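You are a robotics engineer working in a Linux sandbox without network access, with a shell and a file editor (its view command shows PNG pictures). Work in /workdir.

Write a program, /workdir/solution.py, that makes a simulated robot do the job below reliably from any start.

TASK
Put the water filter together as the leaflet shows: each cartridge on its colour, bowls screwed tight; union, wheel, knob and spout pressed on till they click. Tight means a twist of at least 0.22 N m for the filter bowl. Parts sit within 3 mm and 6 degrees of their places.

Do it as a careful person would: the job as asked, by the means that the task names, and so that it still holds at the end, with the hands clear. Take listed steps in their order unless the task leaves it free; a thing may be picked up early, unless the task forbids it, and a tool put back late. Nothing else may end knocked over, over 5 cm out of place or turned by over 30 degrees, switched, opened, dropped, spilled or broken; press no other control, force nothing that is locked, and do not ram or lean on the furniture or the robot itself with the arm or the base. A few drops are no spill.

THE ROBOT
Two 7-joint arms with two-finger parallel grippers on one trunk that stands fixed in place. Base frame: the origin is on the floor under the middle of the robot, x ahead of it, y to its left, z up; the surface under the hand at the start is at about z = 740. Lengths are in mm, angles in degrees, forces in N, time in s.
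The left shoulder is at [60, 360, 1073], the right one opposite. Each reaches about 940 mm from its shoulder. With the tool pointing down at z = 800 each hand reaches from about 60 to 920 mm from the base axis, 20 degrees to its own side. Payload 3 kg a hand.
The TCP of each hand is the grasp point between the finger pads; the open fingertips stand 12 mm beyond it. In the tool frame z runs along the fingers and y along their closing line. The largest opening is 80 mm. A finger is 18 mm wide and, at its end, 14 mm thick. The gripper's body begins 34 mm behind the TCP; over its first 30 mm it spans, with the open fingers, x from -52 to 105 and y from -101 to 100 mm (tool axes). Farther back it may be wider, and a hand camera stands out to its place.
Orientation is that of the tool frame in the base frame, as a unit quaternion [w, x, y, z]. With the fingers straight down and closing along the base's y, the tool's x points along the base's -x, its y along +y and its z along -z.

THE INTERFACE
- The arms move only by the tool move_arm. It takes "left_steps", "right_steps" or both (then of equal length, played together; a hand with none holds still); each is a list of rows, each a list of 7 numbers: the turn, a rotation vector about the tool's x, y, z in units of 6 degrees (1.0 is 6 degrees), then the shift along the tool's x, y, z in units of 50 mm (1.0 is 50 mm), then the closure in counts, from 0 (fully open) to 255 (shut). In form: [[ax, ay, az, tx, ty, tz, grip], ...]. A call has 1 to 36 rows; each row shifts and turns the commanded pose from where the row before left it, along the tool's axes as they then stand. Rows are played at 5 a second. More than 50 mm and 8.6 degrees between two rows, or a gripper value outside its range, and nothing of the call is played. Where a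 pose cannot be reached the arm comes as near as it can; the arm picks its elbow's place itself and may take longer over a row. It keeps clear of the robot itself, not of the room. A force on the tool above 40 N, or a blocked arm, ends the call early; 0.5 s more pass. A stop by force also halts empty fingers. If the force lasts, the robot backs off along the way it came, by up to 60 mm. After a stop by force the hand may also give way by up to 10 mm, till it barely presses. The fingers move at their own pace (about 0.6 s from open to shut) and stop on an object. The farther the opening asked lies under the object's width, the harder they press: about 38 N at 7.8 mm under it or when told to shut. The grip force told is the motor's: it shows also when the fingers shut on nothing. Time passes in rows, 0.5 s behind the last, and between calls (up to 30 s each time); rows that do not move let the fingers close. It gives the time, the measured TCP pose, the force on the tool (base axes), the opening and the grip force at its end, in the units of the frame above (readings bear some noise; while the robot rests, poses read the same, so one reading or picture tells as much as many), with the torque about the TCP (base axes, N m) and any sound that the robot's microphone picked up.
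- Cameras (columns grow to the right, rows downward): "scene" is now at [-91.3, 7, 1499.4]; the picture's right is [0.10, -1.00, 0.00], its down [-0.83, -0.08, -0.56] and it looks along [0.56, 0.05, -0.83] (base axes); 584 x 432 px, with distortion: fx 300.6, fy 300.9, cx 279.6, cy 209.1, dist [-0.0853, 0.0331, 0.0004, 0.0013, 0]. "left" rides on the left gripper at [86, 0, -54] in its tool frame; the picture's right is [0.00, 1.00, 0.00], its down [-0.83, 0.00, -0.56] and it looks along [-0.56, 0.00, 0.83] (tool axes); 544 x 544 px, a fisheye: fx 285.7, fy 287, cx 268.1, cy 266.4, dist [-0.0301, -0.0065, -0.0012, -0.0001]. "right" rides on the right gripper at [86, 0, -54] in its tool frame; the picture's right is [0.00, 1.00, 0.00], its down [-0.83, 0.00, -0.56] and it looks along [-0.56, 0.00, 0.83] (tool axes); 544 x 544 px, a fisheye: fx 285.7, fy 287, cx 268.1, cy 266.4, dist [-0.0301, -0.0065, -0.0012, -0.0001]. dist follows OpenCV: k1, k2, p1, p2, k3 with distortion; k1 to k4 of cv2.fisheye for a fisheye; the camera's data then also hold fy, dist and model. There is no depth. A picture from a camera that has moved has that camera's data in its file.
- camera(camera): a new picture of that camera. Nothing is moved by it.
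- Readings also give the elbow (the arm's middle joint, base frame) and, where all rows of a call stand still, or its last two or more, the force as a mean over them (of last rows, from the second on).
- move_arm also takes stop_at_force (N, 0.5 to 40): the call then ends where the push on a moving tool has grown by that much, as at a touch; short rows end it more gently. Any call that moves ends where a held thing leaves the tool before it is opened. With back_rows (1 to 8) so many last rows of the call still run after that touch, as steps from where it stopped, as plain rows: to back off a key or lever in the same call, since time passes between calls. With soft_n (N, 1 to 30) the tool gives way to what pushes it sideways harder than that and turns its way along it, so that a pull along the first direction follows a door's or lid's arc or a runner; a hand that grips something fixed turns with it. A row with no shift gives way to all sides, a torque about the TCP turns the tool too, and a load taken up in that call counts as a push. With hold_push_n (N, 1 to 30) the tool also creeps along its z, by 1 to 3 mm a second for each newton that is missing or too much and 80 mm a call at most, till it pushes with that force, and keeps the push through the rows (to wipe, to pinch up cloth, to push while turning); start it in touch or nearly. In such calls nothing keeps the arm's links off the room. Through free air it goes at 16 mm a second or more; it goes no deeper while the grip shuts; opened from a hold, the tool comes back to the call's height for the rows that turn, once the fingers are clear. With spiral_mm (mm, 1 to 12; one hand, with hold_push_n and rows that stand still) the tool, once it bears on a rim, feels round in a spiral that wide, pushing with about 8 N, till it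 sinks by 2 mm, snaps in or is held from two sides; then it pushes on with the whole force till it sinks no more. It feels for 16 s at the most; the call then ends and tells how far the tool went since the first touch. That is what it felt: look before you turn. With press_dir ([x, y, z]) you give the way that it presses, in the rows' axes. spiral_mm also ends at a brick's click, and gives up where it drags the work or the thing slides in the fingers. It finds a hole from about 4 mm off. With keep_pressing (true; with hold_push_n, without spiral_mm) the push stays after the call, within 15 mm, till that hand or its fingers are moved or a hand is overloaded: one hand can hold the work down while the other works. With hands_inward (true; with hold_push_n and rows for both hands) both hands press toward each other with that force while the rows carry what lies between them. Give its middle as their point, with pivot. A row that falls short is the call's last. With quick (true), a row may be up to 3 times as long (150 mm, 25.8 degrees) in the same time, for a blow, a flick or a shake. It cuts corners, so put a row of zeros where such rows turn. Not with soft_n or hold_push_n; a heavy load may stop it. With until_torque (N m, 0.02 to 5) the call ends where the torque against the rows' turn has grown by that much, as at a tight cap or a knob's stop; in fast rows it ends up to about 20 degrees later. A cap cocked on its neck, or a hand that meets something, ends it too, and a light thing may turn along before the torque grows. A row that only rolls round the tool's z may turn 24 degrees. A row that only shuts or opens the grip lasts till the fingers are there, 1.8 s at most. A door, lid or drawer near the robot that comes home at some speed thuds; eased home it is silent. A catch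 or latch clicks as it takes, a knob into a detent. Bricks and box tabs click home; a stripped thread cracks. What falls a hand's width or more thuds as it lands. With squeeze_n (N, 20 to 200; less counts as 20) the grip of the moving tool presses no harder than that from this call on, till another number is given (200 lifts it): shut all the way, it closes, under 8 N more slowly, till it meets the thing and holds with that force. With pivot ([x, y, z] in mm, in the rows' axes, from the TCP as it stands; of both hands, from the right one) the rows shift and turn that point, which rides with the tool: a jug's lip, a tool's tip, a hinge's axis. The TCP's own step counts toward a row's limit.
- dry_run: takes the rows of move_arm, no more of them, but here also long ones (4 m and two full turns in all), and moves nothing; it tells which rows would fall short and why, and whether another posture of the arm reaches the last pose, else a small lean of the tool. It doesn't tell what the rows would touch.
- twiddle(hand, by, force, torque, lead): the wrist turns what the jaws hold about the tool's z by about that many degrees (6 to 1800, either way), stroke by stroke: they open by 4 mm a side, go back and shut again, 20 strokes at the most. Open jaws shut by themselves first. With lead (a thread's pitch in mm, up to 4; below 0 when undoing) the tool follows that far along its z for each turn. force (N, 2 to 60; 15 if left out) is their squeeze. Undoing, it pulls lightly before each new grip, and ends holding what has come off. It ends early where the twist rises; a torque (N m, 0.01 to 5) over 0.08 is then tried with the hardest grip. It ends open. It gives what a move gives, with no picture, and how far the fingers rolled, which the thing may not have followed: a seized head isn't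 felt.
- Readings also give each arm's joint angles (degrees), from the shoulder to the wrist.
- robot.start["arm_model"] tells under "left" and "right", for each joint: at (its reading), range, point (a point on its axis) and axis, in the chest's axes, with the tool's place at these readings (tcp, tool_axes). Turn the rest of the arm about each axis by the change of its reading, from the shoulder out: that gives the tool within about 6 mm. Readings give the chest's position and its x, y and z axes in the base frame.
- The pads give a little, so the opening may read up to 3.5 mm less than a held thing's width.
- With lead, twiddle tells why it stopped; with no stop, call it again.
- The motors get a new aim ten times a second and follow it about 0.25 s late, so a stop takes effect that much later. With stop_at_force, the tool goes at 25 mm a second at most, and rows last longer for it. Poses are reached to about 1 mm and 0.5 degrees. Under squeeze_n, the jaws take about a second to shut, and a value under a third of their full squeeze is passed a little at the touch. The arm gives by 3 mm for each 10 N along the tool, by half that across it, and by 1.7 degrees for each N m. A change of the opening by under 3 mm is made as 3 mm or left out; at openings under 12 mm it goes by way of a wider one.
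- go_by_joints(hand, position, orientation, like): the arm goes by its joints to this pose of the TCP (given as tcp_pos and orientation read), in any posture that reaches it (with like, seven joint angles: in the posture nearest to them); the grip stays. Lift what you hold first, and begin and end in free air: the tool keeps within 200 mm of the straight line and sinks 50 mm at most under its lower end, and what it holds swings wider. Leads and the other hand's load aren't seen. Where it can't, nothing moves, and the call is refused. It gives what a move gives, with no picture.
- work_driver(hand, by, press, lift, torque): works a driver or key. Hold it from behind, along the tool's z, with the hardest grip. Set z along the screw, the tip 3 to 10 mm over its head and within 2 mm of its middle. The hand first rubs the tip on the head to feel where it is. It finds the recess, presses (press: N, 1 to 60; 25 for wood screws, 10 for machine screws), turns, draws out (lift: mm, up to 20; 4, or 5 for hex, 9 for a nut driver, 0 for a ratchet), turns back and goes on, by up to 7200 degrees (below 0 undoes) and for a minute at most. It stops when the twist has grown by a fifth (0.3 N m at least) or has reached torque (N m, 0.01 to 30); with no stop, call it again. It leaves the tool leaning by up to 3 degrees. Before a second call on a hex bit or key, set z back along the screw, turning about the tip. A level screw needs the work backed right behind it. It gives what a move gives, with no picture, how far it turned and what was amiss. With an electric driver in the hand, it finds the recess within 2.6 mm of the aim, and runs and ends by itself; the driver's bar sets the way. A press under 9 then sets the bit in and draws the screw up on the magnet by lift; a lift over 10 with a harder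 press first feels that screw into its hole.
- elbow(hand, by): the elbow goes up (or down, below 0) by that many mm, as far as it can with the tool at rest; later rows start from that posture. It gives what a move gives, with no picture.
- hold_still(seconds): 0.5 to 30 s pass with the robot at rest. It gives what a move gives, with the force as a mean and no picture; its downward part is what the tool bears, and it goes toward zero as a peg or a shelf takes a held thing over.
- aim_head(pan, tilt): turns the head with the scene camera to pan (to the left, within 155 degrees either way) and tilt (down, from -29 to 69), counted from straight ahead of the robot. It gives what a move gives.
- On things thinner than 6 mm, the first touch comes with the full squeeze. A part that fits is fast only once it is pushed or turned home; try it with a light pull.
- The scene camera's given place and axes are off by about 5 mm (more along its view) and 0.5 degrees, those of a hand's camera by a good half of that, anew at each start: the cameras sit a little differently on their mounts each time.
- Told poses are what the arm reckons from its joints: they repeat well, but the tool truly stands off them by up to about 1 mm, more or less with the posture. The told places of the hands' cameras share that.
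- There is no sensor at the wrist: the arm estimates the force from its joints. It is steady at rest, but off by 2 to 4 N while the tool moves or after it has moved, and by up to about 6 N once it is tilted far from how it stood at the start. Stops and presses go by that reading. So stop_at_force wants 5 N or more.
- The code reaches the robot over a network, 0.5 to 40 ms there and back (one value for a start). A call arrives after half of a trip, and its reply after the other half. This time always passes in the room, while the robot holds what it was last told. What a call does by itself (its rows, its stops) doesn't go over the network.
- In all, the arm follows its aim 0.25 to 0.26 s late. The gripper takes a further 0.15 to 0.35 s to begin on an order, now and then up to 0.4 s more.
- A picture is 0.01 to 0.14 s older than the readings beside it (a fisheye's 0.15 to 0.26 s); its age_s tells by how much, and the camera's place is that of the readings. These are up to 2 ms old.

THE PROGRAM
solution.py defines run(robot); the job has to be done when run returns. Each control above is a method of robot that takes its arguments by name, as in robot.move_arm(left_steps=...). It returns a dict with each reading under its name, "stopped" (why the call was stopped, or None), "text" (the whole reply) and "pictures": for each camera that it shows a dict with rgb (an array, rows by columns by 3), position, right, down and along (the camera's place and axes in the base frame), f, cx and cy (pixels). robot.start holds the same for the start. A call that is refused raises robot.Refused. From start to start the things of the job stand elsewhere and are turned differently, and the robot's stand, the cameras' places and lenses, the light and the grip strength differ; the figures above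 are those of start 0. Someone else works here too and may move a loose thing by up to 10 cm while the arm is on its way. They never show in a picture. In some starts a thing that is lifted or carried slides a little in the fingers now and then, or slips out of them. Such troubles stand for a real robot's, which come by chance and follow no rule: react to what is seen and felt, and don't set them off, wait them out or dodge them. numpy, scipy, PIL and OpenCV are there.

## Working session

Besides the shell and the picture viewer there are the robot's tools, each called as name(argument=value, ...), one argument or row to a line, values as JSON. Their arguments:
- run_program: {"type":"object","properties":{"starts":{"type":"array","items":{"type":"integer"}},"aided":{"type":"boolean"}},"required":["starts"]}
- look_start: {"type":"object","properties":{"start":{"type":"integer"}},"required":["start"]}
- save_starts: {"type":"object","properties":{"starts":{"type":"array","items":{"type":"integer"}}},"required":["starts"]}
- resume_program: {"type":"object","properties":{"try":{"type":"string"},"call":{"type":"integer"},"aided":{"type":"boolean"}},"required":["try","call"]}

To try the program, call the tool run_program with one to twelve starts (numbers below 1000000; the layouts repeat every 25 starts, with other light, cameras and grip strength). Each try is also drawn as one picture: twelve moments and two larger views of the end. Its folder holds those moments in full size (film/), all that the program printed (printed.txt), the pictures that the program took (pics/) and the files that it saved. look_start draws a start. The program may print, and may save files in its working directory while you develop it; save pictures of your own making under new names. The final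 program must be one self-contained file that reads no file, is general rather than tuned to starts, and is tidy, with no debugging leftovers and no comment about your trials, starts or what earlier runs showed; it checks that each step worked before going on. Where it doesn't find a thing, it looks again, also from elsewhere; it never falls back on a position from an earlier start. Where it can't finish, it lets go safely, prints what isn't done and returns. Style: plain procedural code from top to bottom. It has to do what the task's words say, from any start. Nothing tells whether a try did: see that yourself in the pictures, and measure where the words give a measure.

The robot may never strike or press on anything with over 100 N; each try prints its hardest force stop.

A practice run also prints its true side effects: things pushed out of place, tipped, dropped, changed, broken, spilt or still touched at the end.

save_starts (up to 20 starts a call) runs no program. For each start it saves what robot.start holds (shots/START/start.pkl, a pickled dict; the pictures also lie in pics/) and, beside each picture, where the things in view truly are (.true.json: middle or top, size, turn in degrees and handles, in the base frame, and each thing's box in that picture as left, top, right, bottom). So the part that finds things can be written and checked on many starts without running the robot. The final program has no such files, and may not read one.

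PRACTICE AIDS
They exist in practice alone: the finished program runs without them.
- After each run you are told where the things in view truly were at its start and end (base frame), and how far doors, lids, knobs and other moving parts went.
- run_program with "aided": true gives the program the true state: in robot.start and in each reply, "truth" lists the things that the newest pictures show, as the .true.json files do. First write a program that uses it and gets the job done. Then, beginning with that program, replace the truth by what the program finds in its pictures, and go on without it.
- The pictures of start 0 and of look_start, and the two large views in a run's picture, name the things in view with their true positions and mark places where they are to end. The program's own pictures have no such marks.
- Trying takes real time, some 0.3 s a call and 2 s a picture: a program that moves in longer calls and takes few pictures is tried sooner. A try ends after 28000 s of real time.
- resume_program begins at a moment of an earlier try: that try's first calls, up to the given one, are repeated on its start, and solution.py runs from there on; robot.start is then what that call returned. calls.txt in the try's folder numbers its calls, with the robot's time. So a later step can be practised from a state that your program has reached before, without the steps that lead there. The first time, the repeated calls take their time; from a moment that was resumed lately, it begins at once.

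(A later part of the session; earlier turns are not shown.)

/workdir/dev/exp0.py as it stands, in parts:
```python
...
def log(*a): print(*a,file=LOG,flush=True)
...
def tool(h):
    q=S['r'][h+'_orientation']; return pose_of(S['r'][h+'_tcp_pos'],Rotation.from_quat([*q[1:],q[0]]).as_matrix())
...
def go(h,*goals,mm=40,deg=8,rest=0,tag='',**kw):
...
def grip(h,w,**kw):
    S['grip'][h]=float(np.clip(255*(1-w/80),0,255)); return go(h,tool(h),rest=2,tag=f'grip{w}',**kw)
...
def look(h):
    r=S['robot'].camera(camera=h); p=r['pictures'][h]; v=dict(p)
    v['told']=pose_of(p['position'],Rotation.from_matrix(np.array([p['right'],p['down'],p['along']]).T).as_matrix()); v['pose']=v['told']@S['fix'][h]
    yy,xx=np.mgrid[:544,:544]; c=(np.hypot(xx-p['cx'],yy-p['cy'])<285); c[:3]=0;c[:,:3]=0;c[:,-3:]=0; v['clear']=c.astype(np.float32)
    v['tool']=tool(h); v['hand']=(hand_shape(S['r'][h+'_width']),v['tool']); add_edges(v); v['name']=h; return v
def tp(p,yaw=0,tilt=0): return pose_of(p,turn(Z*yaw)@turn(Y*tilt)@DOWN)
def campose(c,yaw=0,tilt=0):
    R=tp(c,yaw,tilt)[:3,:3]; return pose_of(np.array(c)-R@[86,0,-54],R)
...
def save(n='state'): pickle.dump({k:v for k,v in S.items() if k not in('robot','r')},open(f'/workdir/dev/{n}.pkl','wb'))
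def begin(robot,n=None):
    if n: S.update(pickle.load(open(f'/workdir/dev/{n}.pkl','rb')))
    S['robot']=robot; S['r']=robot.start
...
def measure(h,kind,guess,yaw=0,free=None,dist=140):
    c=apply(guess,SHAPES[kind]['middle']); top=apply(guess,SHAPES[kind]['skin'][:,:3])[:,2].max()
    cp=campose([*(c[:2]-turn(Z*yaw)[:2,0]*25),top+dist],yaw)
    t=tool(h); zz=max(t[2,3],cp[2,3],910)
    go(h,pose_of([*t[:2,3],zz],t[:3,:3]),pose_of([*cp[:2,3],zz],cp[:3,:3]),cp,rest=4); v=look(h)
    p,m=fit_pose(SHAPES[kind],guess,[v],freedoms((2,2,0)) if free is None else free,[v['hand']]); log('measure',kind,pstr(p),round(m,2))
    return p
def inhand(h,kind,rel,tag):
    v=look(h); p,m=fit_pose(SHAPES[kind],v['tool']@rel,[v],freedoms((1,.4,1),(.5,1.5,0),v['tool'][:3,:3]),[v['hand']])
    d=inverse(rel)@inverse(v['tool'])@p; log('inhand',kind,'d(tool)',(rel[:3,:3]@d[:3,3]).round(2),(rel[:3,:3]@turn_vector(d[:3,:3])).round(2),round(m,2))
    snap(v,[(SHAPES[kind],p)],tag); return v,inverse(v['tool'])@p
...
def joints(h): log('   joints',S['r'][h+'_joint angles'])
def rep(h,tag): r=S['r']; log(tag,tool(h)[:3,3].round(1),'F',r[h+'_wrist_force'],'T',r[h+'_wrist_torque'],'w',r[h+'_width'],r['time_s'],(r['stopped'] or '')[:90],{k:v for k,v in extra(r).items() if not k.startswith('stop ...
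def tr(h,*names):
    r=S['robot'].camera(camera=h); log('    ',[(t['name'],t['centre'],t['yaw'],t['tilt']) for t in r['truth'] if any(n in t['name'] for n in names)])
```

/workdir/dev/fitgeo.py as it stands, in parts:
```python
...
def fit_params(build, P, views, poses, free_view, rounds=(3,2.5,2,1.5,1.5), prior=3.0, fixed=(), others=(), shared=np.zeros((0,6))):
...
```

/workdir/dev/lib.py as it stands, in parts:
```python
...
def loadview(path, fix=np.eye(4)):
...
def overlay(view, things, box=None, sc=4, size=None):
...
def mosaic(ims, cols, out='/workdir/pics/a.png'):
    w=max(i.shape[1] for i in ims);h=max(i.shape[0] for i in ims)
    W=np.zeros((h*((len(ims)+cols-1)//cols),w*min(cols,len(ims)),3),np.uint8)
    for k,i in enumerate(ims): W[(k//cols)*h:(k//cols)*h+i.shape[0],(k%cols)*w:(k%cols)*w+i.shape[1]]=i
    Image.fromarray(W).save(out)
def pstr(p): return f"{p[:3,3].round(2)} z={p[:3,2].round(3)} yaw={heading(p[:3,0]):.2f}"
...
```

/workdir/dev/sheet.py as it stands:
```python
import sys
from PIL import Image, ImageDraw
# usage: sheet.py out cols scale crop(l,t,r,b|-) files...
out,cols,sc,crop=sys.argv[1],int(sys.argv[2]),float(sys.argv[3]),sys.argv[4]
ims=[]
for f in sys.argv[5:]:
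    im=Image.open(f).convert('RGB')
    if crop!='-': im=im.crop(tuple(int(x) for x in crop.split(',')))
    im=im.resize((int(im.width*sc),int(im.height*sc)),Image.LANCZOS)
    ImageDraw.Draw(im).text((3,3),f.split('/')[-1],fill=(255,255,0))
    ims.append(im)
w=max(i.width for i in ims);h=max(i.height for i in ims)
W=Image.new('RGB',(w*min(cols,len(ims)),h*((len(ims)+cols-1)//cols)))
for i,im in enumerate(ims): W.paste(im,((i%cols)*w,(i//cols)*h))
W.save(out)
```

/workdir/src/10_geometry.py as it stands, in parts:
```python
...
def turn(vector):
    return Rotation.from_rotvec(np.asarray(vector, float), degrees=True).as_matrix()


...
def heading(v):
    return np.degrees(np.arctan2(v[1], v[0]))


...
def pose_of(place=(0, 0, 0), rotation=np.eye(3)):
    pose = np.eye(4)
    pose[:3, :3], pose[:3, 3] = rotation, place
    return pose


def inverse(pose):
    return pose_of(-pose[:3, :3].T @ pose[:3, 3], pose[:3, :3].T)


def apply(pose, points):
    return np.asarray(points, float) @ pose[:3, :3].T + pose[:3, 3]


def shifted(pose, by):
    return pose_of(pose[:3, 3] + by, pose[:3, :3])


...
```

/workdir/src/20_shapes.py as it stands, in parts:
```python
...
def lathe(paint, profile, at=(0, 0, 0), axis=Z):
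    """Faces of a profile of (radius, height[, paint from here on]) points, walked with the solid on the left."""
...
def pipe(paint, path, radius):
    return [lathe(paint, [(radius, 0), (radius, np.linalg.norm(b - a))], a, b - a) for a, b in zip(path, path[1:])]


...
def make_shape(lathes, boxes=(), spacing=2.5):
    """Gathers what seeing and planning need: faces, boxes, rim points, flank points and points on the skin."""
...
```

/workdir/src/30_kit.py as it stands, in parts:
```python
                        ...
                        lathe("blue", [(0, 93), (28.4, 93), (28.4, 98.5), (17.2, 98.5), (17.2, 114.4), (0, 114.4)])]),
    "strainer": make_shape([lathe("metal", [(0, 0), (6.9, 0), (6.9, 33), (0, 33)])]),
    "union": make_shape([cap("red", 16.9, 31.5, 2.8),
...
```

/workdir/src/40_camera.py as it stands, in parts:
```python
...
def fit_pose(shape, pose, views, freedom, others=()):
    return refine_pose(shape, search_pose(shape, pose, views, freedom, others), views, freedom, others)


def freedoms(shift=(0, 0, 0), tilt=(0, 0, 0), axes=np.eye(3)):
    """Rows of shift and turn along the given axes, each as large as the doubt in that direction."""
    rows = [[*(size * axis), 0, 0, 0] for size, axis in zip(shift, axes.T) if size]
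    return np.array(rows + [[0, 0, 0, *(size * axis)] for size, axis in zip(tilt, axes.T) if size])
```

View /workdir/pics/a.png

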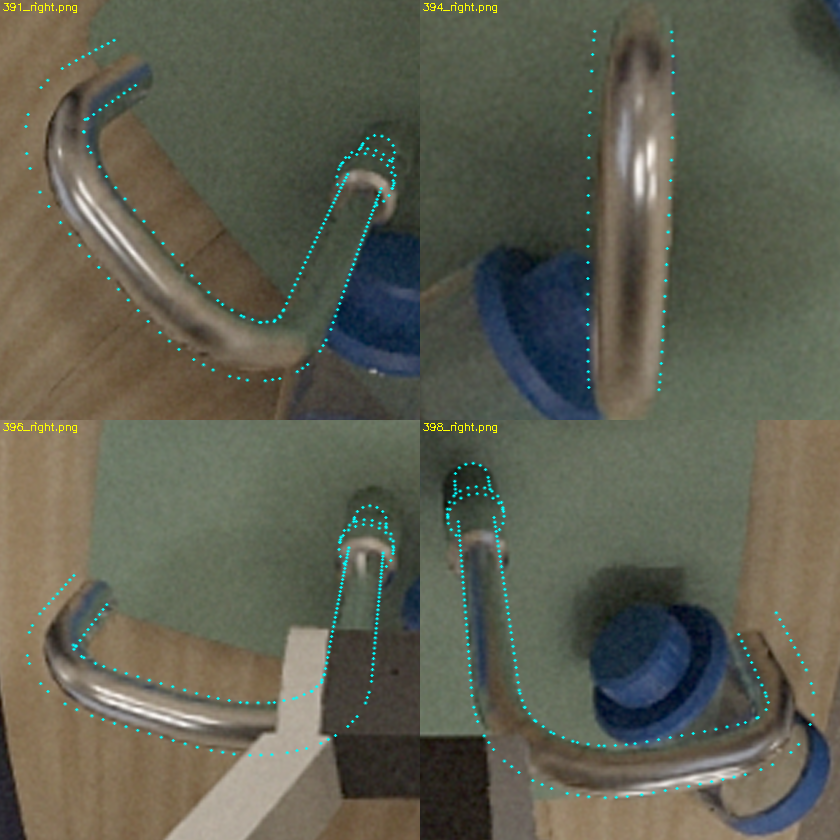

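```bash
cd /workdir/dev; cat > t_spout2.py <<'E'
from fitgeo import *
from t_ba import hand_of
S=pickle.load(open('state6.pkl','rb'))
V=[loadview(f,S['fix']['right']) for f in sorted(glob.glob('../runs/021_start1/pics/*right.png'))[-4:]]
yy,xx=np.mgrid[:544,:544]
for v in V: v['clear']=((np.hypot(xx-v['cx'],yy-v['cy'])<285)&(yy>3)&(xx>3)&(xx<540)&(yy<440)&~((yy>345)&(np.abs(np.abs(xx-v['cx'])-70)<75))).astype(np.float32)
def build(P):
    rise=[(0,-P['a']+P['a']*np.cos(t),P['top']-P['a']+P['a']*np.sin(t)) for t in np.radians(np.arange(0,91,15))]
    fall=[(0,-P['reach']+P['b']+P['b']*np.cos(t),P['top']-P['b']+P['b']*np.sin(t)) for t in np.radians(np.arange(90,181,22.5))]
    foot=lathe('metal',[(0,P['c0']),(P['cr'],P['c0']),(P['cr'],P['c1']),(P['r'],P['c1'])])
    return make_shape([foot]+pipe('metal',np.array([(0,0,P['c1']),*rise,*fall,(0,-P['reach'],P['tip'])]),P['r']))
P=dict(a=24,b=15,top=124,reach=66,r=5,c0=33,c1=37,cr=8.5,tip=86)
best=[]
for x in range(428,438,3):
  for y in range(-345,-333,3):
   for top in (120,122,124):
    Q={**P,'top':top}; p,m=fit_pose(build(Q),pose_of([x,y,749],turn(Z*-90)),V,freedoms((1.5,1.5,0),(1,1,2))); best.append((m,p,Q))
m,p,P=max(best,key=lambda a:a[0]); print(m,pstr(p),P)
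for k in range(3):
    P,ps=fit_params(build,P,V,[p]*4,freedoms((.1,.1,0)),shared=freedoms((2,2,0),(1,1,2)),rounds=(4,3,2,1.5),fixed=('tip',)); p=ps[0]; print(pstr(p))
for v in V: v['rgb']=(255*(v['rgb']/255.)**.7).astype(np.uint8)
mosaic([overlay(v,[(build(P),q)],size=420) for v,q in zip(V,ps)],2)
E
python3 t_spout2.py
```

```text
0.4464445419382214 [ 428.6  -336.41  749.78] z=[-0.024  0.008  1.   ] yaw=-94.40 {'a': 24, 'b': 15, 'top': 124, 'reach': 66, 'r': 5, 'c0': 33, 'c1': 37, 'cr': 8.5, 'tip': 86}
rms 0.295 match 0.48
a=25.19(0.89), b=14.89(1.01), top=124.81(0.29), reach=65.30(0.30), r=4.71(0.07), c0=39.39(3.00), c1=39.27(3.00), cr=8.36(3.00)
[ 428.9  -335.37  749.91] z=[-0.028  0.001  1.   ] yaw=-94.45
rms 0.311 match 0.5
a=26.11(0.94), b=14.80(1.02), top=125.03(0.30), reach=65.36(0.30), r=4.67(0.07), c0=39.39(3.00), c1=39.27(3.00), cr=8.36(3.00)
[ 429.09 -335.57  749.93] z=[-0.029  0.002  1.   ] yaw=-94.86
rms 0.314 match 0.5
a=26.26(0.94), b=14.81(1.02), top=125.07(0.30), reach=65.34(0.31), r=4.65(0.07), c0=39.39(3.00), c1=39.27(3.00), cr=8.36(3.00)
[ 429.18 -335.6   749.96] z=[-0.029  0.002  1.   ] yaw=-94.90
```

View /workdir/pics/a.png

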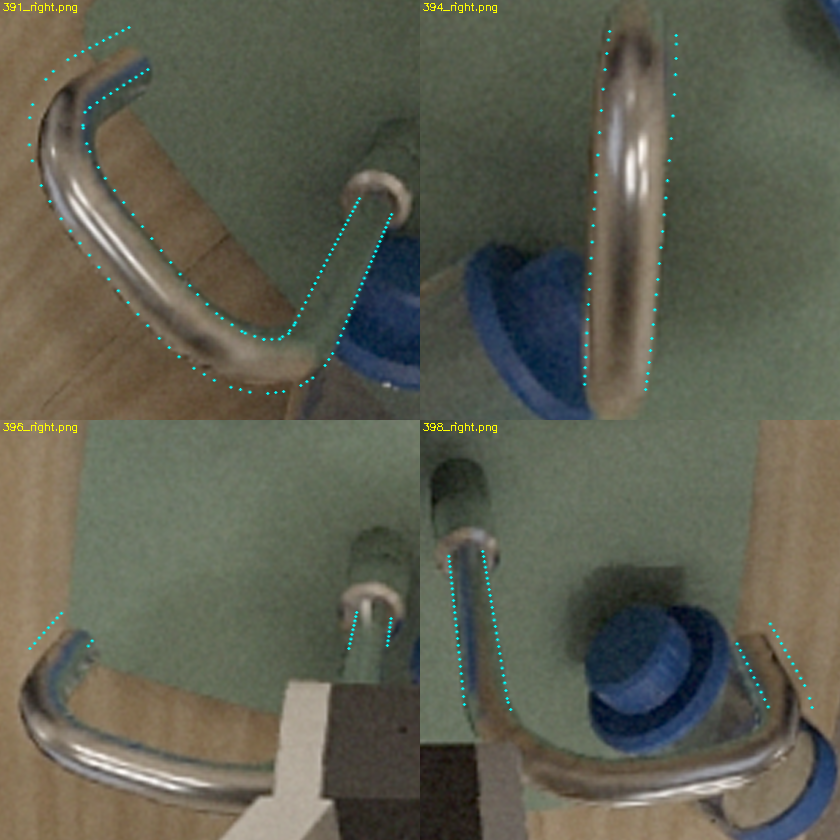

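```bash
cd /workdir; cat > solution.py <<'E'
import sys; sys.path.insert(0,'/workdir/dev')
from exp0 import *
def run(robot):
    begin(robot,'state7'); B=S['B']; ims=[]
    def shot(box=(200,400,150,390)):
        go(h,tool(h),rest=2); v=look(h); ims.append(cv2.resize(v['rgb'][box[0]:box[1],box[2]:box[3]],(300,250))); return v
    def press(g,f=35):
        go(h,shifted(tool(h),Z*30)); grip(h,0); go(h,shifted(g,Z*6),rest=1)
        go(h,shifted(g,-Z*25),mm=2,stop_at_force=f); rep(h,'press'); go(h,shifted(tool(h),Z*40))
    by=heading(B[:3,0]); h='left'; S['safe']=900
    go(h,shifted(tool(h),Z*100))
    p=measure(h,'union',pose_of([341,457,748],turn(Z*109)),free=freedoms((4,4,0),(0,0,4)),yaw=0)
    p=measure(h,'union',p,free=freedoms((2,2,0),(0,0,4)),yaw=-71)
    uy=heading(p[:3,0]); grip(h,54)
    g=tp(p[:3,3]+Z*31,uy-180); go(h,shifted(g,Z*40),shifted(g,Z*8)); go(h,g,mm=5,tag='down',stop_at_force=8); grip(h,0); rel=inverse(tool(h))@p
    go(h,shifted(g,Z*20),mm=6); go(h,shifted(g,Z*170),rest=3); v,rel=inhand(h,'union',rel,'u1'); shot()
    seat=B@pose_of([*INLET,46.6]); g=seat@inverse(rel); log('goal',pstr(g)); joints(h)
    g=tp(g[:3,3],by-180+360); mid=tp([380,150,960],-120)
    go(h,mid,pose_of([*g[:2,3],960],g[:3,:3]),shifted(g,Z*35),rest=4); joints(h); v=shot()
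    B2,m=fit_pose(SHAPES['base'],B,[v],freedoms((1,1,.3),(0,0,.3)),[v['hand'],(SHAPES['union'],v['tool']@rel)]); log('base',pstr(B2),m)
    for f in (8,16,30):
        go(h,shifted(g,-Z*10),mm=2,stop_at_force=f); rep(h,f'union {f}'); log('   depth',(tool(h)[2,3]-g[2,3]).round(1))
    grip(h,54); press(pose_of(apply(B,[*INLET,46.6+31.5+12]),g[:3,:3])); tr(h,'union','strainer')
    go(h,pose_of([*g[:2,3],980],g[:3,:3]),mid,tp([480,330,1000]))
    h='right'; grip(h,30)
    p=pose_of([429.2,-335.6,750],turn(Y*-1.66)@turn(Z*-94.9))
    g=tp(apply(p,[0,-3,108]),-4.9); go(h,shifted(g,Z*120),shifted(g,Z*35),rest=3); shot(); go(h,g,mm=5,tag='down',stop_at_force=8); grip(h,0); shot()
    go(h,shifted(g,Z*60),mm=4,tag='lift'); go(h,shifted(g,Z*120),rest=3); shot()
    go(h,tp([420,-60,990],45),rest=3); 
    for c,yaw,tilt in (([420,130,960],-90,-25),([330,100,1000],-70,-10),([520,110,980],-125,-20)):
        go('left',campose(c,yaw,tilt),rest=4,tag='side'); look('left')
    log('tool',tool(h).round(4).tolist())
    go('left',tp([480,330,1000]))
    mosaic(ims,4); save('state8')
E
```

```text
(no output)
```

```bash
cd /workdir; tail -1 runs/021_start1/calls.txt; ls runs/021_start1/pics | tail -2; python3 -c "
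import sys; sys.path.insert(0,'dev')
from lib import *
S=pickle.load(open('dev/state7.pkl','rb')); print(S['grip'])
for c,yaw,tilt in (([420,130,960],-90,-25),([330,100,1000],-70,-10),([520,110,980],-125,-20)):
    R=turn(Z*yaw)@turn(Y*tilt)@DOWN; print(np.array(c)-R@[86,0,-54], R@[-.56,0,.83])
"
```

```text
362 574.3 s camera
419_left.json
419_left.png
{'left': 159.375, 'right': 255.0}
[420.          29.23614418 947.40455001] [ 0.         -0.85830552 -0.51556924]
[362.17399507  11.60267505 961.75412462] [ 0.23791616 -0.65366929 -0.72014746]
[463.05380963  28.67241173 958.6703308 ] [-0.4646569  -0.66359883 -0.58841359]
```

```bash
cd /workdir; sed -i 's/go(h,tp(\[420,-60,990\],45),rest=3); /go(h,tp([420,-110,990],0),rest=3)/; s/(\[420,130,960\],-90,-25),(\[330,100,1000\],-70,-10),(\[520,110,980\],-125,-20)/([420,190,990],-90,-25),([300,150,1010],-60,-20),([540,170,1000],-115,-25)/' solution.py
```

```text
(no output)
```

resume_program(
  try="runs/021_start1",
  call=362,
  aided=true,
)

```text
start 1: the program ran to its end; ended at 654 s after 48 calls; force stops 0; side effects: purifier spout is still touched; picture: runs/022_start1/film.png
truly, at the start (base frame, mm): filter base middle [470.0, 67.0, 770.0], turned 9.0 degrees; bowl seal middle [417.0, 287.0, 758.0], turned -88.0 degrees; sediment cartridge middle [502.0, 465.0, 790.0], turned 139.0 degrees; centring disc middle [415.0, 365.0, 760.0], turned -88.0 degrees; bowl seal middle [502.0, 289.0, 758.0], turned -88.0 degrees; carbon cartridge middle [624.0, 464.0, 790.0], turned -88.0 degrees; centring disc middle [326.0, 362.0, 759.0], turned 43.0 degrees; bowl seal middle [587.0, 291.0, 758.0], turned -88.0 degrees; mineral cartridge middle [421.0, 477.0, 790.0], turned -47.0 degrees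; centring disc middle [561.0, 360.0, 759.0], turned 86.0 degrees; inlet strainer middle [514.0, 354.0, 764.0], turned 76.0 degrees; filter bowl middle [353.0, -234.0, 776.0], turned 35.0 degrees; filter bowl middle [488.0, -389.0, 776.0], turned -147.0 degrees; filter bowl middle [596.0, -289.0, 777.0], turned 74.0 degrees; hose union middle [341.0, 455.0, 764.0], turned 109.0 degrees; month wheel middle [504.0, -283.0, 756.0], turned -133.0 degrees
truly, at the end (base frame, mm): filter base middle [470.0, 67.0, 770.0], turned 9.0 degrees; bowl seal middle [374.0, 83.0, 777.0], turned -89.0 degrees; sediment cartridge middle [374.0, 83.0, 817.0], turned 140.0 degrees; centring disc middle [374.0, 83.0, 859.0], turned -87.0 degrees; bowl seal middle [466.0, 96.0, 777.0], turned -89.0 degrees; carbon cartridge middle [465.0, 97.0, 817.0], turned -88.0 degrees; centring disc middle [464.0, 96.0, 859.0], turned 42.0 degrees; bowl seal middle [556.0, 110.0, 777.0], turned -91.0 degrees; mineral cartridge middle [556.0, 111.0, 817.0], turned -45.0 degrees; centring disc middle [556.0, 112.0, 859.0], turned 86.0 degrees; filter bowl middle [352.0, -234.0, 776.0], turned 35.0 degrees; filter bowl middle [493.0, -395.0, 776.0], turned -149.0 degrees; filter bowl middle [556.0, 111.0, 837.0], turned 27.0 degrees; hose union middle [345.0, 5.0, 803.0], turned 18.0 degrees; month wheel middle [430.0, 19.0, 790.0], turned -35.0 degrees; flow knob middle [521.0, 33.0, 793.0], turned -115.0 degrees
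```

```bash
cd /workdir; cat > dev/lg.sh <<'E'
sed 's/stopped in row [0-9]* ([a-z]* hand): the force on the tool changed by as much as was asked.*/FORCE/' $1/log.txt | cut -c1-${2:-190}; tail -1 $1/calls.txt
E
sh dev/lg.sh runs/022_start1 | grep -v "^grip[35]\|^lift"
```

```text
measure union [339.01 465.16 748.  ] z=[0. 0. 1.] yaw=108.38 0.69
measure union [339.18 465.11 748.  ] z=[0. 0. 1.] yaw=108.38 0.84
down left at [339.7 465.1 779. ] err [ 0.5 -0.   0. ] F [-2.2, 0.8, 2.9] T [-0.04, -0.38, 0.14] w 54.0 0.1 t 588.1 None {}
grip0 left at [339.7 465.2 779. ] err [0.  0.1 0. ] F [-2.2, 0.8, 3.0] T [-0.04, -0.39, 0.12] w 33.0 37.1 t 589.6 None {}
inhand union d(tool) [-0.73  1.47 -0.24] [-0.1   1.69 -0.  ] 0.85
goal [355.17   8.68 817.33] z=[-0.029 -0.003 -1.   ] yaw=8.55
   joints [100.3, 70.6, -113.3, 165.9, 62.9, 76.6, -138.1]
   joints [136.2, 71.6, -84.0, 138.4, 82.2, 72.5, -171.4]
base [469.78  66.73 739.88] z=[0. 0. 1.] yaw=8.55 0.39917640474483934
 left at [355.2   8.5 835.3] err [ 0.  -0.2 28. ] F [-0.5, 1.2, 2.4] T [0.07, -0.04, 0.07] w 32.9 37.0 t 605.3 FORCE
union 8 [355.2   8.5 835.3] F [-0.5, 1.2, 2.4] T [0.07, -0.04, 0.07] w 32.9 605.3 FORCE
   depth 18.0
 left at [355.8   8.6 833.5] err [ 0.6 -0.1 26.2] F [-1.0, 0.8, 3.0] T [0.11, -0.11, 0.12] w 32.9 36.9 t 606.9 FORCE
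union 16 [355.8   8.6 833.5] F [-1.0, 0.8, 3.0] T [0.11, -0.11, 0.12] w 32.9 606.9 FORCE
   depth 16.2
 left at [356.2   8.6 830.9] err [ 1.  -0.1 23.6] F [-1.5, 1.1, 4.4] T [0.18, -0.2, -0.02] w 32.9 37.1 t 609.3 FORCE
union 30 [356.2   8.6 830.9] F [-1.5, 1.1, 4.4] T [0.18, -0.2, -0.02] w 32.9 609.3 FORCE
   depth 13.6
grip0 left at [356.4   9.1 859.8] err [ 0.1  0.1 -0.2] F [-1.4, 0.7, -0.2] T [0.05, -0.15, 0.02] w 0.0 28.7 t 613.4 None {}
 left at [355.1   6.8 832.3] err [ 1.3 -0.8 27.2] F [-1.2, 0.5, 4.0] T [0.03, -0.13, 0.19] w 0.0 28.6 t 616.9 FORCE
press [355.1   6.8 832.3] F [-1.2, 0.5, 4.0] T [0.03, -0.13, 0.19] w 0.0 616.9 FORCE
     [('inlet strainer', [353.0, 7.0, 791.0], 130.0, 0), ('hose union', [345.0, 5.0, 803.0], 18.0, 0)]
down right at [ 423.  -335.2  857.8] err [-0.1  0.1 -0.1] F [-1.7, 0.8, -0.5] T [0.05, -0.03, 0.04] w 30.0 0.1 t 630.3 None {}
grip0 right at [ 423.1 -335.   857.6] err [ 0.1  0.2 -0.2] F [-1.5, 1.2, -0.2] T [0.13, -0.06, 0.06] w 9.9 36.7 t 631.8 None {}
side left at [420.6  88.5 976.8] err [ 0.6 -0.7 -0.6] F [0.7, 0.4, 0.0] T [0.06, -0.1, -0.09] w 0.0 28.6 t 645.3 None {}
side left at [350.2  64.3 988.9] err [0.6 0.3 0.2] F [-0.1, -0.6, 0.7] T [0.14, -0.18, -0.02] w 0.0 28.7 t 647.5 None {}
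side left at [497.4  78.4 987.8] err [-0.  -0.3  0.4] F [0.5, 0.4, 1.0] T [0.18, -0.08, 0.13] w 0.0 28.7 t 650.2 None {}
tool [[-1.0, -0.004, -0.006, 419.5], [-0.004, 1.0, -0.004, -109.4], [0.006, -0.004, -1.0, 989.3], [0.0, 0.0, 0.0, 1.0]]
410 653.8 s move_arm
```

View /workdir/pics/a.png

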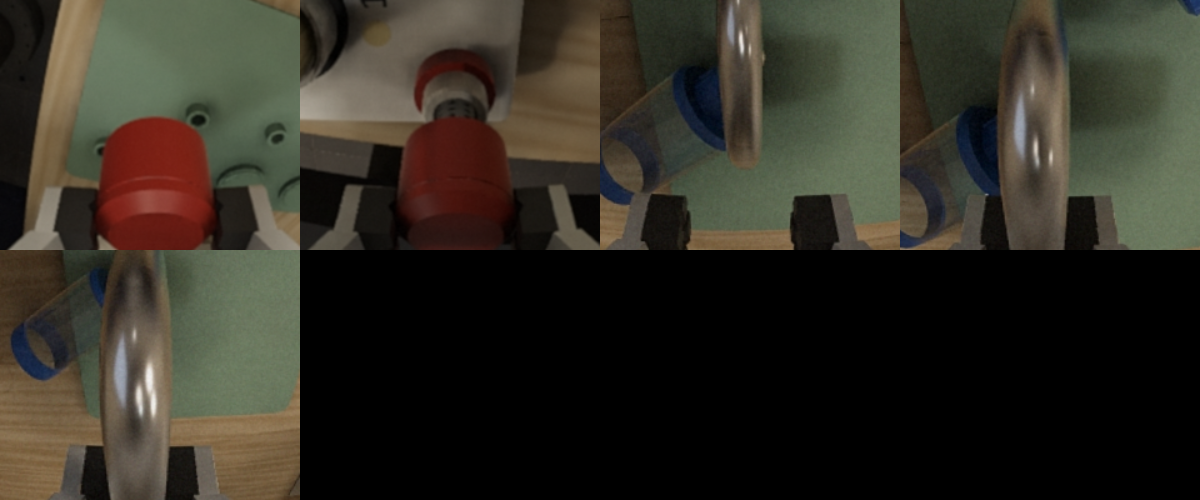

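```bash
cd /workdir
python3 dev/sheet.py pics/a.png 3 2 170,130,370,370 $(ls runs/022_start1/pics/*left.png | tail -3)
```

```text
(no output)
```

View /workdir/pics/a.png

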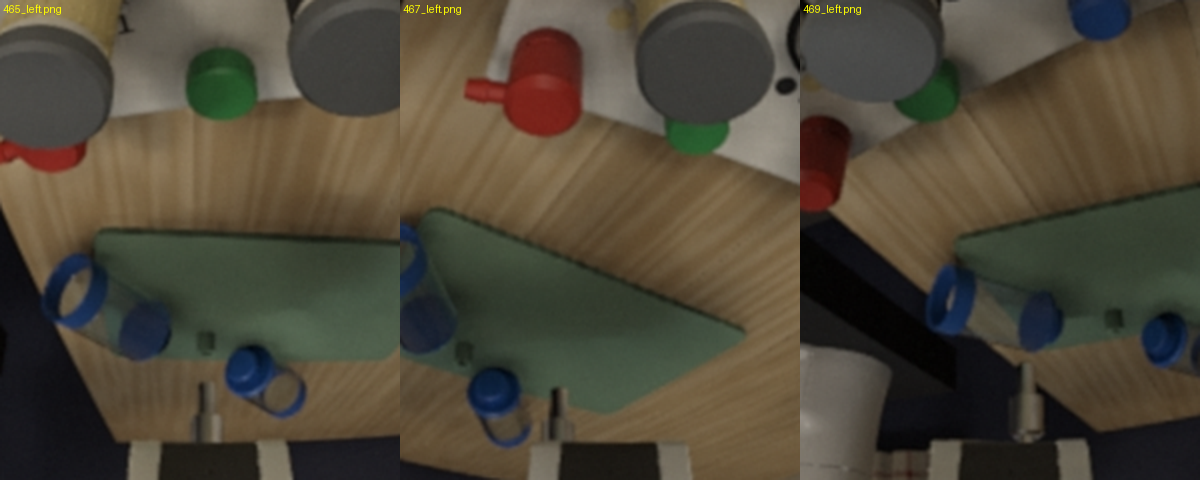

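```bash
cd /workdir; ls; ls src dev runs; wc -l src/* dev/*.py
```

```text
all_true.txt
dev
pics
runs
shots
solution.py
src
start0
tools_list.py
dev:
__pycache__
base0.py
base3.pkl
base_fit.pkl
base_fit2.pkl
exp0.py
fitgeo.py
geo.py
he25.pkl
lg.sh
lib.py
sheet.py
short.sh
state.pkl
state2.pkl
state3.pkl
state4.pkl
state5.pkl
state6.pkl
state7.pkl
state8.pkl
t_ba.py
t_ba2.py
t_ba3.py
t_ba4.py
t_base.py
t_base2.py
t_base3.py
t_he.py
t_parts.py
t_seal.py
t_spout.py
t_spout2.py

runs:
002_start1
004_start0
005_start0
006_start25
007_start1
008_start1
009_start1
010_start1
011_start1
011_start3
012_start1
012_start3
013_start1
014_start1
015_start1
016_start1
017_start1
018_start1
019_start1
020_start1
021_start1
022_start1

src:
10_geometry.py
20_shapes.py
30_kit.py
40_camera.py
   78 src/10_geometry.py
  126 src/20_shapes.py
   76 src/30_kit.py
  130 src/40_camera.py
   31 dev/base0.py
   91 dev/exp0.py
   49 dev/fitgeo.py
   59 dev/geo.py
   40 dev/lib.py
   15 dev/sheet.py
   44 dev/t_ba.py
    7 dev/t_ba2.py
   28 dev/t_ba3.py
   24 dev/t_ba4.py
   23 dev/t_base.py
   11 dev/t_base2.py
   15 dev/t_base3.py
   40 dev/t_he.py
   39 dev/t_parts.py
   25 dev/t_seal.py
   14 dev/t_spout.py
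   22 dev/t_spout2.py
  987 total
```

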